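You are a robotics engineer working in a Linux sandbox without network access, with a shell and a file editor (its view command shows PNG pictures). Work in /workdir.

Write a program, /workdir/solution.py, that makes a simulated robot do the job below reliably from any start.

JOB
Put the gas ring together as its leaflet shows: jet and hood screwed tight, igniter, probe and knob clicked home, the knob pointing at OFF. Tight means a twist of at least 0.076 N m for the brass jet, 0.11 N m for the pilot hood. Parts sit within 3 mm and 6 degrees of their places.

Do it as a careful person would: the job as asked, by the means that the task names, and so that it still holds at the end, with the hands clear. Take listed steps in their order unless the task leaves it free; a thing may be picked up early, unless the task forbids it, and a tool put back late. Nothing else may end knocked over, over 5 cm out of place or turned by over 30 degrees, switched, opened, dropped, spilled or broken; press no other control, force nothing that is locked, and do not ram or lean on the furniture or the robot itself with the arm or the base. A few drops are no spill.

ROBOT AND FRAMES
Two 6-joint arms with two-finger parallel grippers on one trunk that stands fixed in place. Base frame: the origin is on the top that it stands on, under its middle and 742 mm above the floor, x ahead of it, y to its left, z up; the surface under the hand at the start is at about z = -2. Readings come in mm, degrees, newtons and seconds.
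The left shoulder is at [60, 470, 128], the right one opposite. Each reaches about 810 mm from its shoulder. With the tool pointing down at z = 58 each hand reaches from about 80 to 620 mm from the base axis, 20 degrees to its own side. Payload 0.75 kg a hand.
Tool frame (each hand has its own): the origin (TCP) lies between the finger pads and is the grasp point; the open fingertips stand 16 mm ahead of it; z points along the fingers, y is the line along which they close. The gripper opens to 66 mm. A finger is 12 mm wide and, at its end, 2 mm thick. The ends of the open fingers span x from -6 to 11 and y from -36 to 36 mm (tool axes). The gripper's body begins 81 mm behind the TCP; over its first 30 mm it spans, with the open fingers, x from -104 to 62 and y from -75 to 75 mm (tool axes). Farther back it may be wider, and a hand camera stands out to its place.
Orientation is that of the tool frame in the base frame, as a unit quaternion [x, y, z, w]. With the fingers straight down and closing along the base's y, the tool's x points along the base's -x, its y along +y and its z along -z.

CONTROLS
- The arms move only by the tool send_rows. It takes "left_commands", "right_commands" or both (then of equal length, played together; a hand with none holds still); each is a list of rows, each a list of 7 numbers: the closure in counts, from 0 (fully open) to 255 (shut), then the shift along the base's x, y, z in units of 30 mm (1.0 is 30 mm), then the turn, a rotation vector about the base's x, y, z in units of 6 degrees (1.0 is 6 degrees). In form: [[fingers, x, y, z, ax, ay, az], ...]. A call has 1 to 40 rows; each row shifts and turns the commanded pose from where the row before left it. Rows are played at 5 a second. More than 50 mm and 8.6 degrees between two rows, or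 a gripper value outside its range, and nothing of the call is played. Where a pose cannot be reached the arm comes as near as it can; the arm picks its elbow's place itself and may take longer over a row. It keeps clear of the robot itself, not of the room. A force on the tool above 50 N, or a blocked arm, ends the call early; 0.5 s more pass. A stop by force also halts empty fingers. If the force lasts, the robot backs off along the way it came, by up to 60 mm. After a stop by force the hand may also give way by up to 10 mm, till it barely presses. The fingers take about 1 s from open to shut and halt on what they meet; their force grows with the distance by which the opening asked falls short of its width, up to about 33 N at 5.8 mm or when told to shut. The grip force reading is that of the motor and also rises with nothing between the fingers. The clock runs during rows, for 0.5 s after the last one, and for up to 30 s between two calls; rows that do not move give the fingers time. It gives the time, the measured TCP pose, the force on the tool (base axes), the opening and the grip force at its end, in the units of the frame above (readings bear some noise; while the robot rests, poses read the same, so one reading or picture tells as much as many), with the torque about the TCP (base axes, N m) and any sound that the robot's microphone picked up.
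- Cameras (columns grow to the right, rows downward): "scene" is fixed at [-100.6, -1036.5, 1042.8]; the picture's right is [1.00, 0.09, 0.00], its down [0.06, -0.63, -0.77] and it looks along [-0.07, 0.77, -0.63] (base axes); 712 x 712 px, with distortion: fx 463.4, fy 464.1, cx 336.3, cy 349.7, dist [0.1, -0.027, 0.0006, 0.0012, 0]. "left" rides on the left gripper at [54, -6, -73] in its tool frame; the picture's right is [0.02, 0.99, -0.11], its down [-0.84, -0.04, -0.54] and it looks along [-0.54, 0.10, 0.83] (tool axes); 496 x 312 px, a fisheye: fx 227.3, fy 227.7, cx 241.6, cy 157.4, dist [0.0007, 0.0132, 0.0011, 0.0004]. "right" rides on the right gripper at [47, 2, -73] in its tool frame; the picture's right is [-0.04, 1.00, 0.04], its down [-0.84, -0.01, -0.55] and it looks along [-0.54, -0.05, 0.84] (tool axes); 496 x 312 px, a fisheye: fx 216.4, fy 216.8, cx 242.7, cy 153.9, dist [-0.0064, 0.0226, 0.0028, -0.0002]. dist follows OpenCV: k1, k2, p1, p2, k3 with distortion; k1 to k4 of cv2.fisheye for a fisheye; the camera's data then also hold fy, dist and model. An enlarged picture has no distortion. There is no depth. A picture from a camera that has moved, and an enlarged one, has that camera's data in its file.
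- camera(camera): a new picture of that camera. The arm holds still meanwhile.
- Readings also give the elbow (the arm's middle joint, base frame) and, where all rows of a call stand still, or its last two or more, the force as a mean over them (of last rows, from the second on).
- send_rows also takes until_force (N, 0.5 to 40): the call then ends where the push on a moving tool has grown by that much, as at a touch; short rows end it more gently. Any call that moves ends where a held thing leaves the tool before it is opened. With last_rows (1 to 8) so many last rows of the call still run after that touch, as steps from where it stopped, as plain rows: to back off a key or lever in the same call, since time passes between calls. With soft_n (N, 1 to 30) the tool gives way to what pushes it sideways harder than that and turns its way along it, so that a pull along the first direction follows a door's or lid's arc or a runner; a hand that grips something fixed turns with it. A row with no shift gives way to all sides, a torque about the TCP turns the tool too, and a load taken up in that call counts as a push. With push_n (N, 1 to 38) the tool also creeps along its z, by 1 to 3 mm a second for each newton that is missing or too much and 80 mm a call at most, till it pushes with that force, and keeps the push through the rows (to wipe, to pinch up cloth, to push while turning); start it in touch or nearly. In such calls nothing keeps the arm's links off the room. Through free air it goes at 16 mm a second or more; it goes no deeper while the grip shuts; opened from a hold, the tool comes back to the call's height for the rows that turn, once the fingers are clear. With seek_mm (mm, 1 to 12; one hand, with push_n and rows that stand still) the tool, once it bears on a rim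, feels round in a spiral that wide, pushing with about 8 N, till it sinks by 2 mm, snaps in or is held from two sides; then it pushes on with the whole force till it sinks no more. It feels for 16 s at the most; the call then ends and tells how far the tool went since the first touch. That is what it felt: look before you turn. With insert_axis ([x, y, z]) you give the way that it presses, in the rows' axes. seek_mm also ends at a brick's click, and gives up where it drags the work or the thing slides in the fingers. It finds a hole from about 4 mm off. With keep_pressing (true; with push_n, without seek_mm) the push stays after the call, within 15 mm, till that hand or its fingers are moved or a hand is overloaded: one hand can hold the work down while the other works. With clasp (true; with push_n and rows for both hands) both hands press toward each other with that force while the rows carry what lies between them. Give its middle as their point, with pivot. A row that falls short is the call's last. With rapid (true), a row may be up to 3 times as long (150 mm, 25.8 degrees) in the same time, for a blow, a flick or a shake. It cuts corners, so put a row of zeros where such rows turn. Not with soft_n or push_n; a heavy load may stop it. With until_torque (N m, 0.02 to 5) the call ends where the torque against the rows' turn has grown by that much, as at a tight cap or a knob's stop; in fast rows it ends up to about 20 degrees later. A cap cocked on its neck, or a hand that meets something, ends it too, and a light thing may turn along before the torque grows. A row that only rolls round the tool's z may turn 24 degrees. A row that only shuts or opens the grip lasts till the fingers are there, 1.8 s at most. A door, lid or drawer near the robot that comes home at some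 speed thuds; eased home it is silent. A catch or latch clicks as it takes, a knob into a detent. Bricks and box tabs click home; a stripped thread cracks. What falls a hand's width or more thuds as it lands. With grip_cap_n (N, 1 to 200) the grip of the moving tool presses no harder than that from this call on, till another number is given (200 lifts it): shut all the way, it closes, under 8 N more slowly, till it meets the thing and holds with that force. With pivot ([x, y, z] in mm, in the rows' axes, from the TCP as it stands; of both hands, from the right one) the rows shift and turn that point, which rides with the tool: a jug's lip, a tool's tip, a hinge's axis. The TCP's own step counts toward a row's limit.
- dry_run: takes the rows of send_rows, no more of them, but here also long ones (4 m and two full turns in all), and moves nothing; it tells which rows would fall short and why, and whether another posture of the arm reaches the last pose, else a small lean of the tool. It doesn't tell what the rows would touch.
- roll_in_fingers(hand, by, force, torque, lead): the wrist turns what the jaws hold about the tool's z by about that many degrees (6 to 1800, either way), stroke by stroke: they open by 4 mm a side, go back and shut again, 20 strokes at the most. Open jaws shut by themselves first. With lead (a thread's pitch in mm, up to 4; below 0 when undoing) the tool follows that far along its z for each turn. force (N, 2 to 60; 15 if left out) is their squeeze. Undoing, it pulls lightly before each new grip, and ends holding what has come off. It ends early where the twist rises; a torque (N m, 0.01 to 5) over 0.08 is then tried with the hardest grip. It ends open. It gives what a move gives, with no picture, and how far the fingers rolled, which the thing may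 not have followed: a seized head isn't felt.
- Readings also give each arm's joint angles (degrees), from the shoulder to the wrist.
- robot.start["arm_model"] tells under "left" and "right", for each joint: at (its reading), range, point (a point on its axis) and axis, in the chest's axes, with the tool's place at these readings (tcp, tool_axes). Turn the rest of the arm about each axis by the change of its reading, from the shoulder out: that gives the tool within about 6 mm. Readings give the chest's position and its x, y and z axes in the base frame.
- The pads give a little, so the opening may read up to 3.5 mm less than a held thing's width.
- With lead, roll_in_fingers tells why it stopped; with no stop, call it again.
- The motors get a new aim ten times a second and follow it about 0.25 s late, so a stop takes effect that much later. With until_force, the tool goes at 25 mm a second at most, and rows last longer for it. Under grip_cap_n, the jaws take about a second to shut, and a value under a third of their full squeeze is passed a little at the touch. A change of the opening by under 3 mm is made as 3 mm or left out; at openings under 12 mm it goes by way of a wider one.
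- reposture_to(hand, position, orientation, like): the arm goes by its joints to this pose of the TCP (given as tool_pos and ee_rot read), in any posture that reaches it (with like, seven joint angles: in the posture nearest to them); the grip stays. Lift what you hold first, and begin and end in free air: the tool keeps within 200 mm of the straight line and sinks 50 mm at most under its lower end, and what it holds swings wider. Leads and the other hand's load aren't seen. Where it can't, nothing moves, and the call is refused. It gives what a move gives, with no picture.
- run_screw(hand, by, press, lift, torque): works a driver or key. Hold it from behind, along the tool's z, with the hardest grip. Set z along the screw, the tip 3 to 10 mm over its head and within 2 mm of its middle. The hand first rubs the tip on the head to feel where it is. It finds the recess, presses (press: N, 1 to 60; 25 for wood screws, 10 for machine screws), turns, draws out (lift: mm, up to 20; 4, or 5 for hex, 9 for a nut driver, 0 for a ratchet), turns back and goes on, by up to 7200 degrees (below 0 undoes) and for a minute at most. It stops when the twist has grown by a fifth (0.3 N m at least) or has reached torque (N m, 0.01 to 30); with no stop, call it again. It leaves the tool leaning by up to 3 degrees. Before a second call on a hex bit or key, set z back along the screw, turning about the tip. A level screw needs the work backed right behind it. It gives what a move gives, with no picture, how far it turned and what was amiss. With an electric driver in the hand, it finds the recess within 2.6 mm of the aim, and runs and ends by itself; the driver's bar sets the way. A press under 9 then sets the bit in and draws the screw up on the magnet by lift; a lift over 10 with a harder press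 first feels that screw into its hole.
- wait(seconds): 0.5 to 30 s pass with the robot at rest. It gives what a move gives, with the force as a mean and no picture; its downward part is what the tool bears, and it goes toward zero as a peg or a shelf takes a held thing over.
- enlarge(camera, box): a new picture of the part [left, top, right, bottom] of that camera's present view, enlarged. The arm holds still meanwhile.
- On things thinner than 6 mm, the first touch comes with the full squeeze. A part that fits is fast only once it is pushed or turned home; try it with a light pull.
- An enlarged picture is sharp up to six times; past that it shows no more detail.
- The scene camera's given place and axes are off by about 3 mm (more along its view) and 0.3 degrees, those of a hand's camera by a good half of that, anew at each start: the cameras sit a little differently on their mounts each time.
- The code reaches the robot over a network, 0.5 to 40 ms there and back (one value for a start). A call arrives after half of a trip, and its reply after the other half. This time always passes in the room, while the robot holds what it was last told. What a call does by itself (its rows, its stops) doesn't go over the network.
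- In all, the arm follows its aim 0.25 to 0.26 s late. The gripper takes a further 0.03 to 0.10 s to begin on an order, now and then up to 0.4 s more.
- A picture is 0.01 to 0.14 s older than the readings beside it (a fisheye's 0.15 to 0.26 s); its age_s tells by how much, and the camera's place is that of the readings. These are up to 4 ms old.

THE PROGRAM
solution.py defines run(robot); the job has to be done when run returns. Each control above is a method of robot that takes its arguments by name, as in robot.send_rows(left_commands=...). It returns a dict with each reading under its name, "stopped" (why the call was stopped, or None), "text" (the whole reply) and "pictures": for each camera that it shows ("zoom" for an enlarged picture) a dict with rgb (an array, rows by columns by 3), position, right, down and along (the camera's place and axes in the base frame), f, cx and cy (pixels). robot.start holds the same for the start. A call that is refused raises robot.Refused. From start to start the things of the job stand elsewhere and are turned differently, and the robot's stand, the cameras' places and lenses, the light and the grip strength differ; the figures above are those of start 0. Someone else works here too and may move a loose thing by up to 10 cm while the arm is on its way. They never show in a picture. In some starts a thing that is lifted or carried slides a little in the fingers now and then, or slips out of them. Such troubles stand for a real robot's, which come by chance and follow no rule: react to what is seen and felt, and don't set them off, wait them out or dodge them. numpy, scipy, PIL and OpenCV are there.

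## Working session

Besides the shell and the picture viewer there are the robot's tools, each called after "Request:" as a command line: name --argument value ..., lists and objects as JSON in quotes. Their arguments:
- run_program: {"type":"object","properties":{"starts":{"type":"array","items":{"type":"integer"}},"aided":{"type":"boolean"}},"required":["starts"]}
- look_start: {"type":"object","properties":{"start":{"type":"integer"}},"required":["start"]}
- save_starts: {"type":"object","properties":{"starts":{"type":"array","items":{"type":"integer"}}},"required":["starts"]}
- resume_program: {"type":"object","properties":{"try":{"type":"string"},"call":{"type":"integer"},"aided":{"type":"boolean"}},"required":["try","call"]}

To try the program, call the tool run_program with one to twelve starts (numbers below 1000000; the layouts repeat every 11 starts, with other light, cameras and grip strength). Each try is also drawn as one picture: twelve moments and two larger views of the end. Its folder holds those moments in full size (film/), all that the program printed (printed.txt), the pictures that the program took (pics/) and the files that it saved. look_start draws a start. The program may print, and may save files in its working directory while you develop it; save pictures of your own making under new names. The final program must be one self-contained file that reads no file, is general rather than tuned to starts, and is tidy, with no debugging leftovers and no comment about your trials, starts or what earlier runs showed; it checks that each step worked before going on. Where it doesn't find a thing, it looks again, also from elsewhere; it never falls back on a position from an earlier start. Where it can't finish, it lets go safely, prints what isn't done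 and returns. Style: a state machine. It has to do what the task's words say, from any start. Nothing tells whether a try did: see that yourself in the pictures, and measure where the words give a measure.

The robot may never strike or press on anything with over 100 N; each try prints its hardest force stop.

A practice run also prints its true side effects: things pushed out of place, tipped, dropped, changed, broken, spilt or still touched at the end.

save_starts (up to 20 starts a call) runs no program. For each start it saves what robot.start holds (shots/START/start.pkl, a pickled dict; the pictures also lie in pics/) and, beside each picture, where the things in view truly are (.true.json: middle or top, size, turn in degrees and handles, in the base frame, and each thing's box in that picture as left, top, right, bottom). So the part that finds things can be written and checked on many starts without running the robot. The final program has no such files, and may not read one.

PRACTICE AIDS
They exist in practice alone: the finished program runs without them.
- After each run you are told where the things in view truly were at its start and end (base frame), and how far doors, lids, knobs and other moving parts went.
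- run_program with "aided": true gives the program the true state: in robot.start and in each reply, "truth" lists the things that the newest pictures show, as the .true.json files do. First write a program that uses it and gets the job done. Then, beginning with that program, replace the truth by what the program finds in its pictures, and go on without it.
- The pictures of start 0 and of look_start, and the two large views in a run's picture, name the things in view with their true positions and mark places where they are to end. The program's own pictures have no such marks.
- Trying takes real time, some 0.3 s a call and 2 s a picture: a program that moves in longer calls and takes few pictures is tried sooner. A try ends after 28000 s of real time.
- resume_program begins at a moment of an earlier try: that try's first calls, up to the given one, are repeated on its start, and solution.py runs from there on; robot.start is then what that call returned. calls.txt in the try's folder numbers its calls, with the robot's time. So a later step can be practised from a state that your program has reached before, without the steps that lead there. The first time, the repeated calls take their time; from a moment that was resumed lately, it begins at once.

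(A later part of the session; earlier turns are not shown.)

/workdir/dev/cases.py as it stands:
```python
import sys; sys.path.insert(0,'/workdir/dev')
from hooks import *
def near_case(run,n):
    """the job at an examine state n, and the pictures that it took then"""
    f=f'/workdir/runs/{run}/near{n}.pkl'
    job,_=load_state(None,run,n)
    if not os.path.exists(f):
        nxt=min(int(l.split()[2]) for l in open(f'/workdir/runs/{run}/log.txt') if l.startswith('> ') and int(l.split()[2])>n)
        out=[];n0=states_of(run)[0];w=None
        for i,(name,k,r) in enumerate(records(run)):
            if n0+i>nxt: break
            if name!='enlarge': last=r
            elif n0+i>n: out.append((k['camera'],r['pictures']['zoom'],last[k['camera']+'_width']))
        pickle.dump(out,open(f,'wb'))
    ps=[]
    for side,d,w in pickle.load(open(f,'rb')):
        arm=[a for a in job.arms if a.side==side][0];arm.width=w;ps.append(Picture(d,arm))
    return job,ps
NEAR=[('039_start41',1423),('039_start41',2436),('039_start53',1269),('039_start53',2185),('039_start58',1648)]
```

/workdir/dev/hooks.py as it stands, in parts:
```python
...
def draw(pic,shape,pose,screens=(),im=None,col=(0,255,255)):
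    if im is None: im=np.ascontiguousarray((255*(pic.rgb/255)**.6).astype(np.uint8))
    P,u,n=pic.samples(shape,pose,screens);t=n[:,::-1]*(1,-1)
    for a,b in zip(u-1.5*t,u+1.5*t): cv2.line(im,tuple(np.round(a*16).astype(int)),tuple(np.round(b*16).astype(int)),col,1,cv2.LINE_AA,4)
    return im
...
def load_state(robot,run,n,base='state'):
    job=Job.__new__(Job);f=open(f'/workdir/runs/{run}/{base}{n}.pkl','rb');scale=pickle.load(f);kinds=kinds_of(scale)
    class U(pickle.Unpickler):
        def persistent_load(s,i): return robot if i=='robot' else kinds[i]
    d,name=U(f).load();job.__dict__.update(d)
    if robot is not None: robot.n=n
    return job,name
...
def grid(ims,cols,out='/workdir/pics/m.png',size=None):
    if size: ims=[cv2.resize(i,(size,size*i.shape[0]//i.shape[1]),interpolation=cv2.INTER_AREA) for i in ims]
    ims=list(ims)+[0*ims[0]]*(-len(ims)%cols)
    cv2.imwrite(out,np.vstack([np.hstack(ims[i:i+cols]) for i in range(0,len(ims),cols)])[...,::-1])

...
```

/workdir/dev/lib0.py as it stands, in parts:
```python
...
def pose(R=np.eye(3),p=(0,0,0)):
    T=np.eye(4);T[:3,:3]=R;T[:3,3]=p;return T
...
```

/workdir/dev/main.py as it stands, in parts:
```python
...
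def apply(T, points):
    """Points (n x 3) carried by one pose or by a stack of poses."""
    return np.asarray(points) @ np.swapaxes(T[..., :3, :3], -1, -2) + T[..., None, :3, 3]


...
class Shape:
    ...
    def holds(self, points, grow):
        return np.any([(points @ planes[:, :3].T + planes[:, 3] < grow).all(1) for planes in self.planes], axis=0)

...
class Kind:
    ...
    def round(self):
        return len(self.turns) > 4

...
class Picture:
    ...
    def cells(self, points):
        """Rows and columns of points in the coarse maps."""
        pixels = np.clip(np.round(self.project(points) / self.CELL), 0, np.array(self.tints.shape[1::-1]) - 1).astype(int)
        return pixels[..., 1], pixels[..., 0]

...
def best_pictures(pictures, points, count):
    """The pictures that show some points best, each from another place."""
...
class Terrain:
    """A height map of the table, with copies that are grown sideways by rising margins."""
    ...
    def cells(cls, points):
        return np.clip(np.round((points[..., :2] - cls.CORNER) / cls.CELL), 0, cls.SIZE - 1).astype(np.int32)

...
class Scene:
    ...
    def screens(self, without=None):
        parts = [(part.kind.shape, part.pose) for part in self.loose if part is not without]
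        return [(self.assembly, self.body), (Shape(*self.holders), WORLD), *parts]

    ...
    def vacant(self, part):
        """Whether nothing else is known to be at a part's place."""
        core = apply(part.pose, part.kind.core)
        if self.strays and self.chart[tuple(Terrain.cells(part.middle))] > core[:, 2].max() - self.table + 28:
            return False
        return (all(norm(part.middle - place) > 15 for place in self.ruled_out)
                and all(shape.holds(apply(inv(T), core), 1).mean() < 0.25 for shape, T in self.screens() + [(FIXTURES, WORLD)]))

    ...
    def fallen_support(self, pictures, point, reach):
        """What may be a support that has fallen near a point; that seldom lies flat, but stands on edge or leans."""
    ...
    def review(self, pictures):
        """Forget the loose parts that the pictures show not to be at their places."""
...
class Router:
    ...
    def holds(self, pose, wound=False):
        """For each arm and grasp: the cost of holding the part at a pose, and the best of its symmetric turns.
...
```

```bash
cd /workdir; cat src/d_arm.py; sed -n 175,394p src/b_models.py
```

```text
# -------------------------------------------------------------------- arms

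SLACK = np.array([0.2, 0.9, 0.45, 0.18, 0.28, 0.18]) * DEG  # half the joints' friction band
STIFFNESS = np.array([100.0, 205, 200, 30, 100, 6]) * 1000  # N mm per radian
TOUCH = 9.5  # N: an upward force that the joints' friction does not explain
FULL_GRIP = 200  # N: lifts the cap on the grip
# Points on the hand, and how far the robot keeps them from its mast's axis.
BUMPERS = np.array([(0, -34, -9, 70), (0, 34, -9, 70), (0, -63, -101, 44), (0, 63, -101, 44), (-87, 0, -159, 40), (0, 0, -124, 73)])


class Arm:
    """One arm with its gripper and camera.

    q holds the joint angles as read, aim those that are commanded.  The true
    angles differ from q by constant offsets, which calibration finds.
    """

    def __init__(self, robot, side):
        self.robot, self.side = robot, side
        start = robot.start
        self.shoulder = np.add(start["arm_model"][side]["point"][1], np.round(start["chest position"]))
        self.offsets, self.stand = np.zeros(6), np.eye(4)
        self.mounts_read = []
        self.calm = True
        self.closure, self.grip = 0.0, FULL_GRIP
        self.snaps = 0  # parts that were heard to snap in while this arm moved, less those heard to pop out
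        self.note(start)
        self.aim = self.q
        self.lens = start["pictures"][side]
        self.mount = self.given_mount = inv(self.tool) @ camera_pose(self.lens)

    def note(self, reply):
        T = shift(*reply[self.side + "_tool_pos"])
        T[:3, :3] = Rotation.from_quat(reply[self.side + "_ee_rot"]).as_matrix()
        self.q = solve(self.shoulder, T)
        self.width = reply[self.side + "_width"]
        self.force = np.array(reply[self.side + "_ft_force"])
        self.twist = -T[:3, 2] @ reply[self.side + "_ft_torque"]  # against a clockwise roll
        heard = reply["text"].partition("heard:")[2]
        self.snaps += heard.count("snap") - heard.count("pop")

    def tool_at(self, q):
        return self.stand @ links(self.shoulder, q + self.offsets)[1]

    @property
    def tool(self):
        return self.tool_at(self.q)

    def joints(self, T):
        return solve(self.shoulder, inv(self.stand) @ T) - self.offsets

    def strain(self, T):
        """A cost of tool poses: infinite out of reach, high near the joints' limits, the mast or the shoulder."""
        q, foot = self.joints(T), self.shoulder[:2]
        out = (T[..., :3, 3] - HAND * T[..., :3, 2])[..., :2] - foot
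        along = np.clip(-out @ foot / (out * out).sum(-1), 0, 1)
        forearm = norm(foot + along[..., None] * out, axis=-1, keepdims=True) - 60
        points = apply(links(self.shoulder, q)[1], BUMPERS[:, :3])[..., :2]
        hand = (np.minimum(norm(points, axis=-1), norm(points - foot, axis=-1) - 78) - BUMPERS[:, 3]).min(-1, keepdims=True)
        room = np.concatenate([np.minimum(q - LOWER_LIMITS, UPPER_LIMITS - q) / DEG, forearm / 2, hand], -1)
        squeeze = np.clip(1 - room / 15, 0, 1)
        return np.where(room.min(-1) < 0, np.inf, (squeeze + 2 * squeeze ** 3).sum(-1))

    def zoom(self, centre, half):
        """A picture of a square of the camera's view."""
        if not self.calm:
            self.note(self.robot.wait(seconds=0.5))
            self.calm = True
        size = np.array(self.lens["rgb"].shape[1::-1])
        half = np.clip(half, 42, size[1] / 2)
        centre = np.clip(centre, half, size - half)
        data = self.robot.enlarge(camera=self.side, box=np.r_[centre - half, centre + half].tolist())["pictures"]["zoom"]
        self.mounts_read.append(log(inv(links(self.shoulder, self.q)[1]) @ camera_pose(data)))
        return Picture(data, self)

    def picture(self, point, radius):
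        """A picture of the ball of that radius round a point."""
        X = apply(inv(self.tool @ self.mount), [point])[0]
        aside = norm(X[:2]) + 1e-9
        centre = X[:2] / aside * np.arctan2(aside, X[2]) * self.lens["f"] + (self.lens["cx"], self.lens["cy"])
        return self.zoom(centre, np.arctan2(radius, norm(X)) * self.lens["f"])

    def panorama(self):
        """A wide picture, and overlapping sharper ones of what lies beyond the fingertips."""
        return [self.zoom((self.lens["cx"] + aside, 0), half) for aside, half in ((0, np.inf), (-95, 72), (0, 88), (95, 72))]

    def command(self, aim):
        """The pose to command so that the arm sags to these joint angles."""
        reach = norm((links(self.shoulder, aim)[1] @ shift(z=-130))[:2, 3] - self.shoulder[:2])
        return links(self.shoulder, aim - np.array([0, reach / 310, 0.4, 0, 0, 0]) * DEG)[1]

    def play(self, aims, grip=FULL_GRIP):
        """Command these joint angles one after the other."""
        rows = []
        for aim in aims:
            A, B = self.command(self.aim), self.command(aim)
            step = np.r_[(B - A)[:3, 3] / 30, log(B @ inv(A))[3:] / (6 * DEG)]
            n = int(max(norm(step[:3]) / 1.65, norm(step[3:]) / 1.42)) + 1
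            rows += [[self.closure, *(step / n).round(5).tolist()]] * n
            self.aim = aim
        for i in range(0, len(rows), 40):
            options = {} if grip == self.grip else {"grip_cap_n": grip}
            reply = self.robot.send_rows(**{self.side + "_commands": rows[i:i + 40]}, **options)
            self.grip = grip
            self.note(reply)
            self.calm = False
            if reply["stopped"]:
                self.aim = self.q
                raise Trouble(f"the {self.side} arm was stopped: {reply['stopped']}")

    def rest(self):
        self.play([self.aim])

    def set_jaws(self, opening):
        self.closure = float(np.clip(255 * (1 - opening / 66), 0, 255))

    def jaws(self, opening):
        self.set_jaws(opening)
        self.rest()

    def follow(self, path):
        """Go through joint angles in free air, leading each joint by its friction."""
        aims, start, q, lead = [], self.q, self.q, np.clip(self.aim - self.q, -SLACK, SLACK)
        for goal in path:
            lead = np.clip(lead + 5 * (goal - q), -SLACK, SLACK)
            aims.append(goal + lead)
            q = goal
        self.play(aims + aims[-1:])
        dragged = (abs(lead) >= SLACK) & (abs(self.q - start) > SLACK)
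        self.aim = self.q + np.where(dragged, lead, np.clip(self.aim - self.q, -SLACK, SLACK))

    def line(self, start, end, pace):
        """Joint angles along a straight line between two tool poses."""
        move = log(inv(start) @ end)
        n = int(max(norm(move[:3]) / pace, norm(move[3:]) / (8 * DEG))) + 1
        return self.joints(np.array([start @ exp(move * k / n) for k in range(1, n + 1)]))

    def glide(self, T, pace=15):
        self.follow(self.line(self.tool, T, pace))

    def joint_step(self, step, twist=np.zeros(3), tip=PAD):
        """The change of the joints that shifts the tool and turns it about the point tip (tool frame)."""
        J = jacobian(self.shoulder, self.q + self.offsets)
        return np.linalg.solve(J, np.r_[step - np.cross(twist, self.tool[:3, :3] @ tip), twist])

    def error(self, goal, tip):
        """The way from the point tip (tool frame) to its place at a tool pose."""
        return (goal - self.tool)[:3] @ np.r_[tip, 1]

    def reversal(self, way):
        """What takes the load off the joints and carries them through their friction, if going that way turns them back."""
        lead, change = self.aim - self.q, self.joint_step(30 * way)
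        return (lead @ change < 0) * (np.clip(np.clip(lead, -SLACK, SLACK) + change, -0.8 * SLACK, 0.8 * SLACK) - lead)

    def creep(self, goal, way, tip, pace=(2, 10), gain=0.5, lag=22.0):
        """Go along the unit vector way to a tool pose in short steps that keep the point tip on its line.

        Ends early where the hand bears on something or lags that far behind.  Gives the distance that is left.
        """
        behind, error, lead = 0.0, self.error(goal, tip), self.reversal(way)
        while error @ way > 0.6 and behind < lag and (self.force[2] < TOUCH or way[2] > 0):
            left = error @ way
            step = min(np.clip(0.35 * left, *pace), max(left, 1.0))
            twist = 0.7 * gain * log(goal @ inv(self.tool))[3:]
            self.play([self.aim + lead + self.joint_step(gain * (error - left * way) + step * way, twist, tip)])
            error, lead = self.error(goal, tip), 0
            behind = max(0.0, behind + step - 1.3 * (left - error @ way))
        return error @ way

    def centre(self, goal, tip):
        """Bring the point tip right over its place, without going down."""
        for _ in range(6):
            error = self.error(goal, tip) * (1, 1, 0)
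            if norm(error) < 0.55 or self.force[2] > TOUCH:
                break
            self.play([self.aim + self.joint_step(0.55 * error)])

    def flex(self, force, tip=PAD):
        """How far the command must shift for the point tip to push harder by that force."""
        J = jacobian(self.shoulder, self.q)
        return np.r_[force, np.cross(self.tool[:3, :3] @ tip, force)] @ J / STIFFNESS

    def press(self, newtons):
        self.play([self.aim + self.flex(-newtons * UP)])

    def wiggle(self, degrees, tip):
        """Twist to and fro about the upright through the point tip, which takes the friction out of a close fit."""
        axis = shift(*apply(self.tool, [tip])[0])
        path = self.joints(axis @ rz(degrees * np.array([1, 2, 1, 0, -1, -2, -1, 0]) / 2) @ inv(axis) @ self.tool)
        self.play(np.clip(path, LOWER_LIMITS - 5 * DEG, UPPER_LIMITS + 5 * DEG) + self.aim - self.q)

    def lower(self, goal, tip, slack, catch, degrees, firmer):
        """Creep down to within slack of a pose.

        Where the point tip sticks no farther than catch from its line, it is pushed
        toward that and wiggled, and each time pressed down by firmer newtons more.
        """
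        sideways, snaps = np.zeros(6), self.snaps
        for _ in range(6):
            if self.creep(goal, -UP, tip, (2, 3.5), 0.3) < slack:
                break
            error = self.error(goal, tip) * (1, 1, 0)
            print("   stuck", self.error(goal, tip), self.force)  #DBG
            if norm(error) > catch or self.snaps != snaps:
                break
            push = self.flex(0.9 * error / max(norm(error), 0.8), tip)
            sideways += push
            self.play([self.aim + push + self.flex(-firmer * UP) * (self.force[2] < 17)])
            self.wiggle(degrees, tip)
        if sideways.any():
            self.play([self.aim - sideways])
            self.creep(goal, -UP, tip, (2, 3.5), 0.3)

    def unload(self):
        for _ in range(6):
            if self.force[2] < 8:
                break
            self.press(0.6 * (3 - self.force[2]))

    def roll(self, degrees, grip=FULL_GRIP):
        """Turn the wrist alone; clockwise, as seen along the fingers, is above 0."""
        steps = np.linspace(0, degrees * DEG, int(abs(degrees) / 8.2) + 2)[1:]
        self.play(self.aim + steps[:, None] * np.eye(6)[5], grip)
    s = Shape()
    s.lathe([(3.0, 0), (3.0, 6.43)], 12)
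    s.lathe([(5.8, 6.43), (5.8, 38.1), (3.8, 42.2)], 20)
    s.lathe([(1.88, 42.2), (1.14, 53.5)], 8)
    return s


def collar_shape():
    s = Shape()
    s.prism(rectangle(16.82, 16.82, 0), rectangle(16.82, 16.82, 37.2), 10, 8)
    for z in (0, 37.2):
        s.loop(rectangle(13.67, 13.67, z), 8)
    return s


def dish_shape():
    s = Shape()
    for radius, z, n in ((77.43, 22.4, 90), (74.58, 22.4, 90), (43.89, 9.53, 60), (40.96, 9.53, 60)):
        s.ring(radius, z, n)
    wall = box((74.8, 77.4), (0,), (1, 22.3))
    floor = np.array([(41.5, 0, 0), (41.5, 0, 6), (75, 0, 10), (75, 0, 1)])
    for section, a in itertools.product((wall, floor), range(0, 360, 20)):
        s.hulls.append(np.vstack(apply(rz([a, a + 20]), section)))
    return s


def cross_shape():
    s = Shape(box((-12, 12), (-12, 12), (0, 5.8)))
    for T in rz([0, 90, 180, 270]):
        s.lathe([(12.6, 8.9), (12.6, 16.74)], 20, PEG * T[:2, 0])
        s.lathe([(7.37, 16.74), (7.37, 23.67), (6.09, 25.26)], 16, PEG * T[:2, 0])
        s.hulls.append(apply(T, box((16, 28), (-6, 6), (6, 16.3))))
        for y, z in itertools.product((-6, 6), (6, 16.3)):
            s.line(*apply(T, [(16.5, y, z), (27, y, z)]), 3)
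    s.lathe([(17.6, 5.8), (17.6, 15.0), (15.2, 17.2)], 32)
    s.lathe([(8.3, 17.2), (8.3, 36.3)], 16)
    s.lathe([(2.7, 36.3), (2.7, 41.6), (1.77, 42.6)], 8)
    return s


def support_shape():
    s = Shape()
    s.prism(rectangle(7.45, 4.54, 0), rectangle(7.45, 4.54, 72.7), 0, 12)
    s.loop(rectangle(7.45, 4.54, 0), 10)
    side = np.array([(7.45, 0, 72.7), (7.45, 0, 83.5), (3.95, 0, 87), (-48.7, 0, 87), (-48.7, 0, 81.1), (-7.45, 0, 72.7)])
    faces = [side + (0, y, 0) for y in (-4.54, 4.54)]
    for k, (along, across) in enumerate(((2, 4), (1, 6), (9, 6), (2, 10), (8, 6))):
        for face in faces:
            s.line(face[k], face[k + 1], along)
        s.line(side[k] - (0, 3.6, 0), side[k] + (0, 3.6, 0), across)
    s.hulls.append(np.vstack(faces))
    return s


FINGER = np.vstack([box((-6, 11), (0, 2.5), (16,)), box((-11, 15), (1, 10), (0,)),
                    box((-27, 30), (3.8, 29), (-45,)), box((-20, 20), (5.3, 32), (-69,))])
PALM = Shape(box((-18, 20), (-78, 78), (-69, -95)), box((-118, -35), (-26, 26), (-92, -137)),
             box((-36, 30), (-30, 30), (-95, -230)), box((20, 70), (-22, 22), (-60, -100)))


def finger_shape(opening):
    return Shape(*[(FINGER + (0, opening / 2, 0)) * (1, side, 1) for side in (-1, 1)])


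@cache
def hand_skin(opening):
    """Points on the hand, set forward by a margin."""
    return np.vstack([finger_shape(opening).skin(5) + UP, PALM.skin(11) + 6 * UP])


@cache
def palm_sweep(way):
    """Points round the space that the palm goes through as the hand comes in by that far."""
    return Shape(*[np.vstack([hull, hull - way * UP]) for hull in PALM.hulls]).skin(13) + 6 * UP


# ---------------------------------------------------------- kinds of parts

PAD = np.array([0.0, 0.0, 10.0])  # where the fingertips hold a part (tool frame)
TILTS = range(-50, 51, 10)


def pinch(point, heading, tilt):
    """The tool's pose on a part; a tilt above 0 lifts the camera's side."""
    return shift(*point) @ rz(heading) @ ry(tilt) @ DOWN @ shift(*-PAD)


def tip_drop(tilt):
    """How high the pads must be for the fingertips to clear the surface."""
    return 2 + np.max(apply(ry(tilt), FINGER[:4] - PAD)[:, 2])


def lying_grasps(z, heading, width, depth, cost=4):
    """Grasps of a part that lies on its side; a corner of the fingertips goes that far past its axis."""
    grasps = []
    for tilt in (-140, -130, -90, -50, -40, 40, 50, 90, 130, 140):
        grasp, side = pinch((0, 0, z), 0, tilt), -np.sign(tilt)
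        excess = np.max(side * apply(grasp, FINGER[:4])[:, 0]) - depth
        grasps.append((rz(heading) @ shift(-side * max(excess, 0)) @ grasp, width, cost))
    return grasps


def round_grasps(width, height, least=0.0, headings=(0,)):
    """Grasps across a low part, from above, from below and from the side: (pose, width, cost)."""
    grasps = []
    for heading, tilt in itertools.product(headings, TILTS):
        z = max(least, tip_drop(tilt))
        grasps.append((pinch((0, 0, z), heading, tilt), width, 0))
        grasps.append((pinch((0, 0, height - z), heading, tilt + 180), width, 1))
    return grasps + [grasp for heading in headings for grasp in lying_grasps(0.7 * height, heading, width, width / 2 - 2)]


def pin_grasps():
    upright = [(pinch((0, 0, z), 0, tilt), 11.6, cost) for tilt in TILTS for z, cost in ((22, 0), (30, 0.5))]
    return upright + [grasp for z in (11, 19, 27, 34) for grasp in lying_grasps(z, 0, 11.6, 4.4, 4 + abs(z - 25) / 4)]


def support_grasps():
    """Low grasps from which the camera sees the foot cost least."""
    shape, foot, grasps = support_shape(), box((-7.45, 7.45), (0,), (0,)), []
    for heading, tilt, (z, cost) in itertools.product((0, 180), TILTS, ((48, 0), (58, 1), (70, 2.5))):
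        eyes = apply(pinch((0, 0, z), heading, [tilt - 8, tilt, tilt + 8]), [(50, 0, -73)])[:, 0]
        blind = sum(shape.hides(eye, foot, -0.1).all() for eye in eyes)
        grasps.append((pinch((0, 0, z), heading, tilt), 9.1, cost + 2.5 * blind))
    for heading, (z, cost) in itertools.product((90, 270), ((46, 4), (60, 5), (28, 8), (10, 12))):
        grasps += lying_grasps(z, heading, 14.9, 3.3, cost)
    for heading, z in itertools.product((0, 180), (48, 66)):
        grasps += lying_grasps(z, heading, 9.1, 5.5, 6)
    for heading, tilt, point in itertools.product((0, 180), range(0, 360, 15), ((0, 0, 10), (0, 0, 48), (0, 0, 80), (-28, 0, 82))):
        grasps.append((pinch(point, heading, tilt), 9.1, 24))
    return grasps


# Ranges of log(red / green), log(blue / green) and log(green), less those of the table.
TABLE = (-0.09, -0.08, -1.2), (0.075, 0.075, 0.8)
CREAM = (0.15, -0.42, -0.8), (0.68, 0.1, 2)  # the body's enamel and the wooden rack
BRIGHT = (-0.05, -0.5, 0.25), (0.7, 0.35, 2)  # the enamel, also where it is overexposed
BRASS = (0.1, -2, -0.7), (0.75, -0.2, 2)
COPPER = (0.4, -2, -1.6), (2, -0.12, 0.4)
RED = (0.65, -0.6, -2), (3, 0.6, 1)


def grey(darkest, brightest):
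    return (0.06, -0.16, darkest), (0.45, 0.4, brightest)


class Kind:
    """A sort of part.

    opening: of the jaws on the way to it.  depth: how far it slides on after
    the first touch.  hover: the height over its seat from which it is let down.
    proud: how high it may stand before it is fastened.  catch: from how far aside
    its chamfer leads it in.  wiggle: the degrees by which it is twisted where it
    sticks.  folds: its symmetry about z.  rests: the ways it can lie.
    marks: fine edges, tried at each spin.
    """

    def __init__(self, scale, name, shape, colour, grasps, opening, depth, hover,
                 proud=0, catch=3, wiggle=3, folds=24, rests=rx([0, 180, 90]), marks=Shape(), spins=(0,)):
        self.name, self.colour, self.opening, self.catch, self.wiggle = name, colour, opening, catch, wiggle
        self.shape = shape.scaled(scale)
        self.marked = shape.scaled(scale).join(marks.scaled(scale), WORLD)
        self.depth, self.hover, self.proud = depth * scale, hover * scale, proud * scale
        self.entered = 0.6 * self.proud + 0.4 * self.depth  # lower than this over its seat, it has found its way in
        self.turns, self.spins = rz(np.arange(folds) * 360 / folds), rz(spins)
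        self.grasps, self.widths, self.costs = (np.array(column, float) for column in zip(*grasps))
        self.grasps[:, :3, 3] += (scale - 1) * apply(self.grasps, [PAD])[:, 0]
        self.widths *= scale
        self.rests = [shift(z=-apply(R, self.shape.corners)[:, 2].min()) @ R for R in rests]
        self.skin = self.shape.skin(6)
        core = np.vstack([0.4 * hull.mean(0) + 0.6 * hull for hull in self.shape.hulls if np.ptp(hull[:, 0]) > 8 * scale])
        self.core = core[np.linspace(0, len(core) - 1, 14).astype(int)]

    @property
    def round(self):
        return len(self.turns) > 4

    def attitudes(self, rest, step=10):
        """The headings of a way of lying that give different outlines."""
        span = 360 if abs(rest[2, 2]) < 0.9 else 1 if self.round or len(self.spins) > 1 else 360 // len(self.turns)
        return rz(range(0, span, step)) @ shift(*-apply(rest, [self.shape.middle])[0, :2]) @ rest

    def nearest(self, pose, other):
        """Of the poses that look like pose, the one that is turned least from the other."""
        alike = pose @ self.turns
        return alike[(alike[:, :3, 0] @ other[:3, 0]).argmax()]

    def nearest_grasp(self, grasp):
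        """The listed grasp that is most like one that has slid or swung: (index, pose)."""
        listed = self.turns[:, None] @ self.grasps
        gaps = norm(apply(listed - grasp, FINGER), axis=-1).mean(-1)
        best = np.unravel_index(gaps.argmin(), gaps.shape)
        return best[1], listed[best]


def make_kinds(scale):
    kind = partial(Kind, scale)
    pin = dict(shape=pin_shape(), grasps=pin_grasps(), opening=25, depth=7.4, hover=22, proud=2.5, wiggle=15, rests=rx([0, 90]))
    kinds = [
        kind("jet", turned_shape(4.75, (8.3, 0), (8.8, 1.3), (8.8, 12.7), (6.14, 15.1)), BRASS, round_grasps(17.6, 15.1, 9.5),
             opening=36, depth=7.5, hover=22, proud=4.5),
        kind("igniter", colour=grey(-0.1, 2), **pin),
        kind("probe", colour=COPPER, **pin),
        kind("collar", collar_shape(), ((0.02, -0.16, -3), (0.45, 0.4, 0.7)), round_grasps(33.6, 37.2, 30),
             opening=52, depth=9.1, hover=66, catch=1, folds=4, rests=rx([0, 90])),
        kind("dish", dish_shape(), grey(-3, 0.4), [(pinch((0, y, 19.5), 0, t), 2.9, 0) for y in (-76, 76) for t in (-10, 0, 10)],
             opening=18, depth=5.7, hover=76, rests=[WORLD]),
        kind("cross", cross_shape(), ((0.09, -2, -1), (0.6, 0.4, 0.7)),
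             [(pinch((0, 0, 26 + abs(t) / 12), 45, t), 16.6, 0) for t in TILTS],
             opening=32, depth=5.8, hover=30, folds=4, rests=[WORLD]),
        kind("head", turned_shape(9, (12.6, 0), (14.15, 4.2), (14.15, 14.7), (12.23, 17.8)), grey(-0.9, 0.6),
             round_grasps(28.2, 17.8, 9), opening=44, depth=8.5, hover=23, marks=head_holes(), spins=range(-15, 15, 5)),
        kind("hood", turned_shape(3.85, (11.05, 0), (11.05, 11.15), (8.42, 13.8)), grey(-0.3, 2), round_grasps(22.1, 13.8, 8.7),
             opening=38, depth=10, hover=25, proud=3.8),
        kind("support", support_shape(), grey(-3, 0.05), support_grasps(),
             opening=25, depth=16.7, hover=31, folds=1, rests=[*rx([0, 90, -90]), *ry([90, -63])]),
        kind("knob", turned_shape(5.1, (17.7, 0), (16.28, 19.6)), RED, round_grasps(34.2, 21, 11, range(0, 360, 15)),
             opening=52, depth=11.9, hover=26, proud=7, folds=1, marks=knob_mark(), spins=range(0, 360, 3)),
    ]
    return {kind.name: kind for kind in kinds}
```

```bash
cd /workdir; cat dev/hooks.py; cat dev/t41.py dev/t40.py dev/t39.py; du -sh runs/* | sort -h | tail -30; cat tools/build.py
```

```text
import sys,pickle,os,re,time,traceback,json
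sys.path.insert(0,'/workdir/dev')
import main
from main import *
np.set_printoptions(precision=2,suppress=True,linewidth=200)
N=[0]
def draw(pic,shape,pose,screens=(),im=None,col=(0,255,255)):
    if im is None: im=np.ascontiguousarray((255*(pic.rgb/255)**.6).astype(np.uint8))
    P,u,n=pic.samples(shape,pose,screens);t=n[:,::-1]*(1,-1)
    for a,b in zip(u-1.5*t,u+1.5*t): cv2.line(im,tuple(np.round(a*16).astype(int)),tuple(np.round(b*16).astype(int)),col,1,cv2.LINE_AA,4)
    return im
def err(A,B): return log(inv(A)@B)/np.r_[1,1,1,DEG,DEG,DEG]
main.err=err
def hook_fits():
    old=Picture.fit;oldm=Picture.match;last=[]
    def show(self,shape,r,screens,who):
        im=draw(self,shape,r.pose,screens);N[0]+=1
        cv2.putText(im,'%d %s %.2f'%(N[0],who,r.score),(4,22),0,.8,(255,255,0),2)
        cv2.imwrite('fit%03d.jpg'%N[0],im[...,::-1]);print('#%d'%N[0],end='')
    def fit(self,shape,prior,cov,start=None,screens=(),*a,**k):
        r=old(self,shape,prior,cov,start,screens,*a,**k);who=sys._getframe(1).f_code.co_name
        if who=='match': last.append((shape,r,screens))
        elif who.startswith('see') or who=='find_body_again': show(self,shape,r,screens,who)
        return r
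    def match(self,*a,**k):
        last.clear();r=oldm(self,*a,**k);f=sys._getframe(1)
        if f.f_code.co_qualname!='settle': show(self,*[l for l in last if l[1].score==r.score][0],f.f_code.co_name)
        return r
    Picture.fit=fit;Picture.match=match
Picture.__getstate__=lambda s:{k:v for k,v in s.__dict__.items() if k not in('edge_maps','tints','clear')}
NAMES={'air collar':('collar',18.6),'burner dish':('dish',11.2),'burner cross':('cross',21.3),'burner head':('head',8.9),'pan support':('support',43.5),'brass jet':('jet',7.5),'pilot hood':('hood',6.9),'spark igniter':('igniter',26.7),'flame probe':('probe',26.7),'gas knob':('knob',10.9)}
def truth_of(start):
    import glob
    seen={}
    for f in glob.glob(f'/workdir/shots/{start}/pics/*.true.json'):
        d=json.load(open(f));d=d if isinstance(d,list) else d.get('things',d)
        for t in d: seen[(t['name'],tuple(round(x) for x in t['centre']))]=t
    return list(seen.values())
def load_truth(job,things,parts=True):
    for t in things:
        T=shift(*t['centre'])@rz(t['yaw']);s=job.scale
        if t['name']=='gas ring body':
            if not parts: job.body=T@shift(-32.6,-7.5,-27.1)
        elif t['name'] in NAMES and parts:
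            n,h=NAMES[t['name']];job.loose.append(Part(job.kinds[n],T@shift(20.6*s*(n=='support'),0,-h*s)@rz(90*(n=='knob'))))
def extra(r):
    return [l for l in r['text'].split('\n') if not re.match('(time|left_|right_|chest|left joints|right joints)',l)]
class Spy:
    def __init__(s,robot,keep=True):
        s.r=robot;s.start=robot.start;s.Refused=robot.Refused;s.n=0;s.last=robot.start;s.f=open('rec.pkl','wb') if keep else None;s.dump(('start',{},robot.start))
    def dump(s,x):
        if s.f: pickle.dump(x,s.f);s.f.flush()
    def __getattr__(s,name):
        def call(**k):
            r=getattr(s.r,name)(**k);s.n+=1;s.dump((name,k,r))
            if name!='enlarge':
                s.last=r;e=extra(r)
                if e: print('      [%d %s]'%(s.n,name),e)
            return r
        return call
def records(run):
    f=open(f'/workdir/runs/{run}/rec.pkl','rb')
    while True:
        try: yield pickle.load(f)
        except (EOFError,pickle.UnpicklingError): return
class Replay:
    Refused=RuntimeError
    def __init__(s,run): s.it=records(run);s.start=next(s.it)[2];s.n=0
    def __getattr__(s,name):
        def call(**k):
            n,_,r=next(s.it);s.n+=1;assert n==name,(n,name,s.n)
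            return r
        return call
def which(robot):
    for s in range(20):
        d=pickle.load(open(f'/workdir/shots/{s}/start.pkl','rb'))
        if norm(np.subtract(d['left_tool_pos'],robot.start['left_tool_pos']))<1: return s
def quiet(f):
    def run(robot):
        out=sys.stdout;sys.stdout=open('log.txt','w',buffering=1)
        try: f(robot)
        except SystemError: print('\n-')
        except Exception: traceback.print_exc(file=sys.stdout)
        sys.stdout=out;print(''.join(l[:200] for l in open('log.txt').readlines()[-2:]))
    return run
class P(pickle.Pickler):
    def persistent_id(s,o):
        if type(o) in(float,int,str,tuple): return None
        if isinstance(o,(Spy,Replay)): return 'robot'
        if isinstance(o,Kind): return o.name
def save_state(job,state,n):
    d=dict(job.__dict__)
    if state.__name__ not in('take_stock','calibrate'): d['pictures']=[]
    with open('state%d.pkl'%n,'wb') as f:
        pickle.dump(job.scene.scale,f);P(f).dump((d,state.__name__))
    if d['pictures']: os.link('state%d.pkl'%n,'stock%d.pkl'%n);os.remove('state%d.pkl'%n)
def load_state(robot,run,n,base='state'):
    job=Job.__new__(Job);f=open(f'/workdir/runs/{run}/{base}{n}.pkl','rb');scale=pickle.load(f);kinds=kinds_of(scale)
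    class U(pickle.Unpickler):
        def persistent_load(s,i): return robot if i=='robot' else kinds[i]
    d,name=U(f).load();job.__dict__.update(d)
    if robot is not None: robot.n=n
    return job,name
kinds_of=cache(make_kinds)
T0=time.time()
def trace(job,state):
    r=job.robot;print('>',state.__name__,r.n,r.last['time'],round(time.time()-T0));save_state(job,state,r.n)
    if UNTIL[0](job,state): raise SystemError('until')
UNTIL=[lambda job,state:False]
Job.trace=trace
def states_of(run):
    import glob
    return sorted(int(f.split('state')[-1][:-4]) for f in glob.glob(f'/workdir/runs/{run}/state*.pkl'))
def pics_of(run,first=None):
    S=states_of(run);n0=S[0] if first is None else first;job=None
    for i,(name,k,r) in enumerate(records(run)):
        n=n0+i
        if name=='enlarge' and job:
            yield n,state,job,Picture(r['pictures']['zoom'],job.arms[k['camera']=='right'])
        elif job:
            for a in job.arms: a.note(r)
        if n in S: job,state=load_state(None,run,n)
def ortho(p,T,half,res=.1):
    a=np.arange(-half,half,res);X,Y=np.meshgrid(a,-a)
    u=p.project(apply(T,np.stack([X,Y,0*X],-1).reshape(-1,3))).reshape(len(a),len(a),2).astype(np.float32)
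    return cv2.remap(p.rgb,u,None,cv2.INTER_LINEAR)
def grid(ims,cols,out='/workdir/pics/m.png',size=None):
    if size: ims=[cv2.resize(i,(size,size*i.shape[0]//i.shape[1]),interpolation=cv2.INTER_AREA) for i in ims]
    ims=list(ims)+[0*ims[0]]*(-len(ims)%cols)
    cv2.imwrite(out,np.vstack([np.hstack(ims[i:i+cols]) for i in range(0,len(ims),cols)])[...,::-1])

FIRST=[None]
Job.first_state=lambda job,state:getattr(job,FIRST[0]) if FIRST[0] else state
def resumed(robot,run,n):
    base='state' if os.path.exists(f'/workdir/runs/{run}/state{n}.pkl') else 'stock'
    job,FIRST[0]=load_state(Spy(robot),run,n,base)
    job.scene.set_scale(job.scene.scale);upgrade(job)
    for p in job.scene.loose:
        p.kind=job.scene.kinds[p.kind.name]
        if p.penalties.shape[1]!=len(p.kind.grasps): p.penalties=np.zeros((2,len(p.kind.grasps)))
        p.__dict__.setdefault('fast',False)
    return job
def upgrade(job):
    sc=job.scene
    if not isinstance(sc.__dict__.get('strays'),dict): sc.strays={}
    sc.__dict__.setdefault('ruled_out',[]);sc.__dict__.setdefault('holders',[]);job.__dict__.setdefault('surveyed',False)
    for p in sc.loose+[job.part]*(job.part is not None): p.__dict__.setdefault('tumbled',False);p.__dict__.setdefault('examined',False)
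def hook_skips(names=()):
    old=Job.finish
    Scene.todo=property(lambda s:[i for i in range(len(STEPS)) if STEPS[i].name not in names and i not in s.mounted and i not in s.__dict__.get('skipped',())])
    def finish(job):
        sc=job.scene
        if sc.body is None or not sc.todo or job.grasp is not None: return old(job)
        names={STEPS[sc.todo[0]].name}
        for s in STEPS:
            if s.base in names: names.add(s.name)
        print('SKIP:',names);sc.skipped=sc.__dict__.get('skipped',set())|{i for i in sc.todo if STEPS[i].name in names}
        job.counts.clear();job.part=None
        return job.plan
    finish.__name__='finish';Job.finish=finish
def hook_drops(rng,p):
    old=Job.carry;follow=Arm.follow;done=set()
    def carry(job):
        if job.step not in done and (job.move.final or rng.random()<.5):
            done.add(job.step)
            if rng.random()<p(job.part.kind.name):
                def dropping(arm,path):
                    Arm.follow=follow;k=min(int(rng.integers(1,7 if rng.random()<.6 else len(path)+1)),len(path)-1);print('DROP',job.part.kind.name,k,len(path),arm.tool_at(path[k])[:3,3])
                    send=arm.robot.send_rows
                    class R:
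                        def send_rows(s,**kw):
                            rows=kw[arm.side+'_commands'];c=255*(1-(arm.width+4)/66)
                            kw[arm.side+'_commands']=[[c if i>=k-1 else r[0]]+r[1:] for i,r in enumerate(rows)];return send(**kw)
                    r=arm.robot;arm.robot=R()
                    try: follow(arm,path[:k+2])
                    finally: arm.robot=r
                    arm.rest();raise Trouble('dropped on purpose')
                Arm.follow=dropping
        return old(job)
    carry.__name__='carry';Job.carry=carry
from cases import *
ims=[]
a=sys.argv[1:]
for run,n,x,y,z in zip(*[a[i::5] for i in range(5)]):
    job,_=load_state(None,run,int(n),'stock');P=np.array([x,y,z],float)
    for p in (best_pictures(job.pictures,P+box(*[(-20,20)]*3),2)*2)[:2]:
        u=p.project(P[None])[0];r=90*p.f/apply(p.view,[P])[0,2]
        M=np.array([[195/r,0,195-u[0]*195/r],[0,195/r,195-u[1]*195/r]]);ims.append(cv2.warpAffine((255*(p.rgb/255)**.6).astype(np.uint8),M,(390,390)))
grid(ims,4)
from cases import *
def show(job,part,tag):
    sc=job.scene;t=time.time();r=Router(sc,job.arms,part);step=job.step if job.step in sc.todo else r.hardest_seat()
    out=[];pose=part.pose
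    for k in range(5):
        r=Router(sc,job.arms,part);m=r.next_move(step) or r.next_move(step,set_down=True)
        if m is None: out.append('NONE');break
        out.append('%s%.0f>%s[%d,%d] %s'%('LR'[m.side],m.cost,m.seat if m.seat else np.round(m.target[2,:3],1),*apply(m.intent,[PAD])[0,::2],round(angle_deg((part.pose@m.intent)[:3,2],-UP))))
        if m.seat or m.cost>99: break
        part.pose=m.target@(TIP_OVER if m.target[2,2]>.9 else WORLD)
    print(tag,out,round(time.time()-t),flush=True)
if sys.argv[1]=='real':
  for run,n in NEAR:
    job,ps=near_case(run,n);sc=job.scene;sc.set_scale(sc.scale);k=sc.kinds['support'];part=[p for p in sc.loose if p.tumbled][0]
    sc.settle(part,ps[4::5]);part.penalties=np.zeros((2,len(k.grasps)));show(job,part,run)
else:
  rng=np.random.default_rng(int(sys.argv[1]))
  for run in sys.argv[2:]:
    L=open(f'/workdir/runs/{run}/log.txt').readlines();i=[i for i,l in enumerate(L) if l.startswith('PLAN support')][2]
    job,_=load_state(None,run,int(L[i+1].split()[2]));sc=job.scene;part=job.part;k=part.kind;part.seat=None
    part.penalties=np.zeros((2,len(k.grasps)));ter=sc.terrain(Part(k,shift(z=sc.table)));sc.loose.remove(part);ter=sc.terrain();sc.loose.append(part)
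    H=ter.maps[0].reshape(Terrain.SIZE);homes=[p.middle for p in sc.parts('support')]+[sc.seat_of(i)[:3,3] for i in range(11,15)]
    for name,rest in zip(('flat','back','V','top'),k.rests[2:]+[shift(z=87*sc.scale)@ry(180)]):
      for rep in range(2):
        while True:
            T=shift(*rng.normal(homes[rng.integers(len(homes))][:2],60),sc.table)@k.attitudes(rest@rz(0),10)[0]
            T=shift(*T[:3,3])@rz(rng.uniform(0,360))@shift(*-T[:3,3])@T;P=apply(T,k.skin)
            if (P[:,2]-H[tuple(Terrain.cells(P).T)]).min()>-1: break
        part.pose=T;show(job,part,f'{run[-2:]} {name} {part.middle.round()}')
from cases import *
W=[('039_start41',1423,(244,-70)),('039_start53',1269,(228,120)),('039_start53',2185,(136,-35)),('039_start58',1498,(281,-117)),('039_start58',1648,(281,-117)),('039_start41',1649,(244,-70)),('039_start53',1494,(228,120))]
for run,n,xy in W:
    job,_=load_state(None,run,n,'stock');sc=job.scene;k=sc.kinds['support'];ps=job.pictures
    known = [hull for hull in sc.hulls() if np.ptp(hull[:, 0]) < 150]+FIXTURES.hulls
    wide=[p for p in ps if p.f<1.5*min(o.f for o in ps)]
    terrain=Terrain(sc.chart, FIXTURES.hulls)
    places = np.mgrid[-60:700:6, -620:620:6, 4:120:6].reshape(3, -1).T + (0, sc.centre[1], 0)
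    free = terrain.maps[3].reshape(Terrain.SIZE)[tuple(Terrain.cells(places).T)] < 2 * BOARD
    for R in (170,2000):
        f=free&(norm((places-sc.strays['support'].middle)[:,:2],axis=1)<R)
        t=time.time();s,T=hunt(k,wide,places[f]+sc.table*UP,known);m=Part(k,T).middle
        print(run,n,len(wide),R,round(time.time()-t),round(s,2),m,T[2,:3],'err',round(norm(m[:2]-xy)),'from stray',round(norm(sc.strays['support'].middle[:2]-xy)))
995M	runs/038_start46
1019M	runs/038_start42
1022M	runs/038_start45
1.1G	runs/038_start40
1.1G	runs/038_start43
1.1G	runs/038_start44
1.1G	runs/038_start47
1.1G	runs/038_start48
1.1G	runs/038_start49
1.1G	runs/038_start51
1.1G	runs/039_start52
1.1G	runs/039_start54
1.1G	runs/039_start56
1.1G	runs/039_start57
1.1G	runs/040_start2006
1.1G	runs/040_start2010
1.1G	runs/040_start2011
1.2G	runs/039_start40
1.2G	runs/039_start55
1.2G	runs/039_start59
1.3G	runs/040_start2003
1.3G	runs/040_start2004
1.3G	runs/040_start2009
1.4G	runs/040_start2002
1.5G	runs/039_start58
2.0G	runs/040_start2007
2.2G	runs/040_start2008
2.8G	runs/040_start2005
4.0G	runs/039_start41
4.2G	runs/039_start53
import glob,sys
src='\n\n\n'.join(open(f).read().strip('\n') for f in sorted(glob.glob('/workdir/src/[a-z]_*.py')))+'\n'
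open('/workdir/dev/main.py','w').write(src)
if 'final' in sys.argv:
    src=''.join(l for l in src.splitlines(True) if '#DBG' not in l);open('/workdir/solution.py','w').write(src)
compile(src,'main','exec');print(src.count('\n'),'lines')
```

```bash
cd /workdir; cat dev/cases.py; ls -d runs/0* | sed 's/_start.*//' | uniq -c | tail -12; rm -f runs/03[0-8]*/rec.pkl; du -sh runs/038_start46/* | sort -h | tail -5; df -h . | tail -1
```

```text
import sys; sys.path.insert(0,'/workdir/dev')
from hooks import *
def near_case(run,n):
    """the job at an examine state n, and the pictures that it took then"""
    f=f'/workdir/runs/{run}/near{n}.pkl'
    job,_=load_state(None,run,n)
    if not os.path.exists(f):
        nxt=min(int(l.split()[2]) for l in open(f'/workdir/runs/{run}/log.txt') if l.startswith('> ') and int(l.split()[2])>n)
        out=[];n0=states_of(run)[0];w=None
        for i,(name,k,r) in enumerate(records(run)):
            if n0+i>nxt: break
            if name!='enlarge': last=r
            elif n0+i>n: out.append((k['camera'],r['pictures']['zoom'],last[k['camera']+'_width']))
        pickle.dump(out,open(f,'wb'))
    ps=[]
    for side,d,w in pickle.load(open(f,'rb')):
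        arm=[a for a in job.arms if a.side==side][0];arm.width=w;ps.append(Picture(d,arm))
    return job,ps
NEAR=[('039_start41',1423),('039_start41',2436),('039_start53',1269),('039_start53',2185),('039_start58',1648)]
      9 runs/036
      8 runs/037
     12 runs/038
     10 runs/039
     10 runs/040
3.8M	runs/038_start46/state1619.pkl
3.8M	runs/038_start46/state1624.pkl
55M	runs/038_start46/stock111.pkl
66M	runs/038_start46/stock169.pkl
90M	runs/038_start46/pics
/dev/vda        252G   51G   32G  62% /
```

```bash
cd /workdir/dev; python3 t41.py 040_start2005 840 193 54 24 040_start2007 932 351 30 34 040_start2008 814 277 26 45 040_start2009 938 93 12 5
```

```text
(no output)
```

View /workdir/pics/m.png

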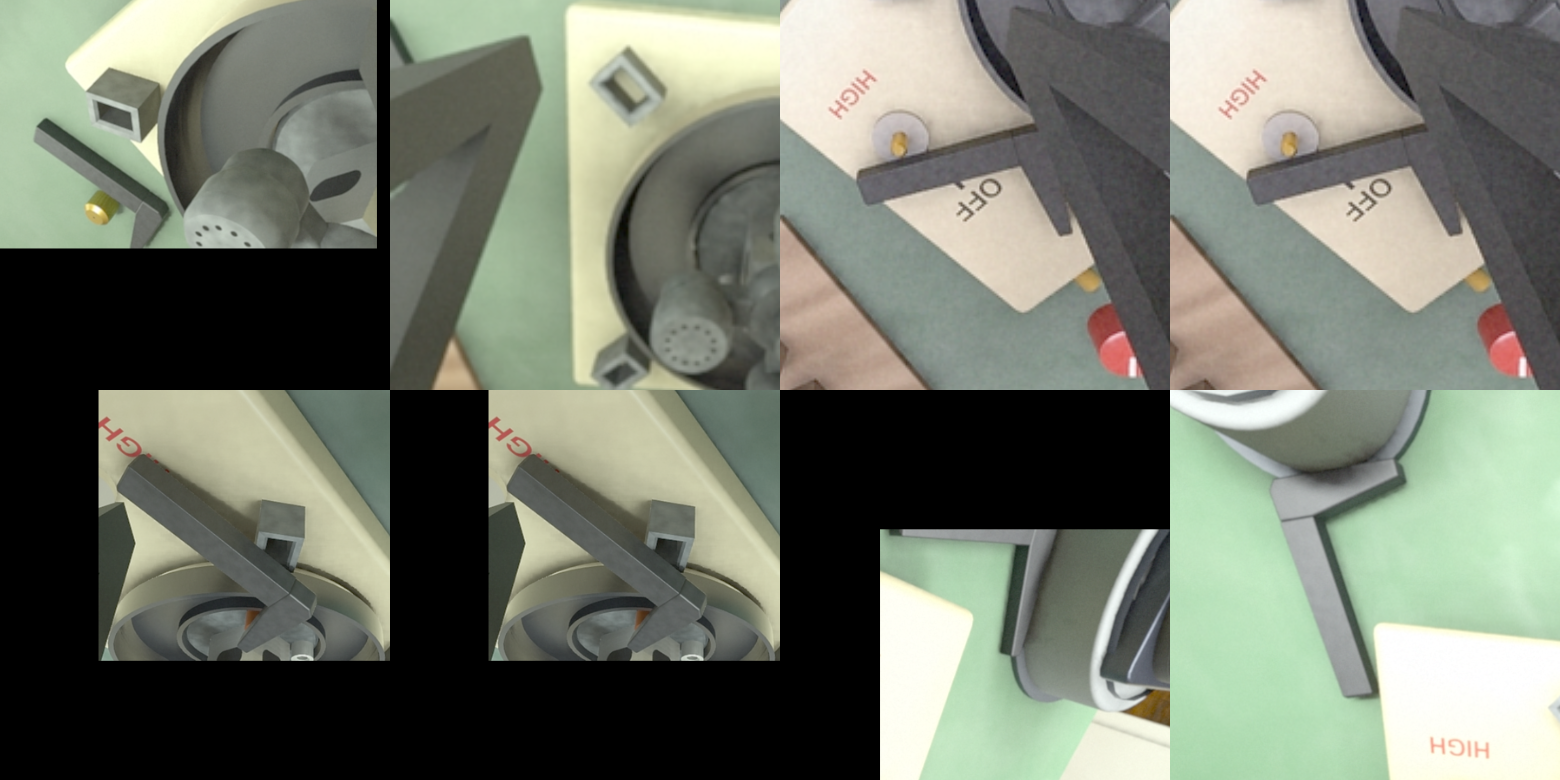

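```bash
cd /workdir; rm -f runs/03[0-7]*/st*.pkl runs/02*/*.pkl; df -h . | tail -1; cat > dev/t42.py <<'E'
from cases import *
W=[('040_start2005',840,(193,54,24)),('040_start2005',1015,(193,54,24)),('040_start2007',932,(351,30,34)),('040_start2007',1029,(351,30,34)),('040_start2008',814,(277,26,45)),('040_start2008',923,(277,26,45))]
ims=[]
for run,n,xyz in W:
    job,_=load_state(None,run,n,'stock');sc=job.scene;k=sc.kinds['support'];ps=job.pictures
    sc.review(ps)
    wide=[p for p in ps if p.f<1.5*min(o.f for o in ps)]
    t=time.time();part=sc.fallen_support(wide,sc.strays['support'].middle,170+90*len(sc.ruled_out))
    core=apply(part.pose,k.core)
    print(run,n,len(wide),round(time.time()-t),round(part.score,2),part.middle,part.pose[2,:3],'err',round(norm(part.middle-xyz)),'stray',sc.strays['support'].middle,'vacant',sc.vacant(part),[round(shape.holds(apply(inv(T), core), 1).mean(),2) for shape,T in sc.screens()],sc.chart[tuple(Terrain.cells(part.middle))],sc.ruled_out)
    for p in (best_pictures(wide,part.middle+box(*[(-20,20)]*3),2)*2)[:2]: ims.append(draw(p,k.shape,part.pose))
grid(ims,4,size=450)
E
cd dev; python3 t42.py | grep -v review
```

```text
/dev/vda        252G   45G   37G  55% /
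040_start2005 840 3 4 1.07 [331.02 122.64 106.97] [-0.37 -0.89  0.26] err 175 stray [124.81 119.12  39.51] vacant True [np.float64(0.0), np.float64(0.0), np.float64(0.0), np.float64(0.0), np.float64(0.0)] 0.0 []
040_start2005 1015 29 32 1.41 [550.25 -23.23  -6.36] [ 0.3  -0.93  0.2 ] err 367 stray [124.81 119.12  39.51] vacant False [np.float64(0.0), np.float64(0.0), np.float64(0.0), np.float64(0.0), np.float64(0.0)] 49.0 [array([331.02, 122.64, 106.97]), array([-70.69, -38.46,  25.86]), array([-0.25,  0.43, 56.1 ])]
040_start2007 932 3 4 1.12 [340.04  28.6   42.23] [-0.98  0.18 -0.08] err 14 stray [237.28  62.13  38.79] vacant False [np.float64(0.57), np.float64(0.0), np.float64(0.0), np.float64(0.0)] 0.0 []
040_start2007 1029 19 22 1.64 [354.72  25.72  33.96] [-0.03  0.99 -0.1 ] err 6 stray [237.28  62.13  38.79] vacant False [np.float64(0.29), np.float64(0.0), np.float64(0.0), np.float64(0.0)] 0.0 []
040_start2008 814 3 4 1.25 [239.23  12.89  62.97] [-0.33  0.28 -0.9 ] err 44 stray [205.87  33.84  42.68] vacant False [np.float64(0.57), np.float64(0.0), np.float64(0.0), np.float64(0.0)] 0.0 []
040_start2008 923 21 24 1.53 [245.11  24.77  34.21] [ 0.92 -0.24 -0.3 ] err 34 stray [205.87  33.84  42.68] vacant True [np.float64(0.14), np.float64(0.0), np.float64(0.0), np.float64(0.0)] 0.0 []
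```

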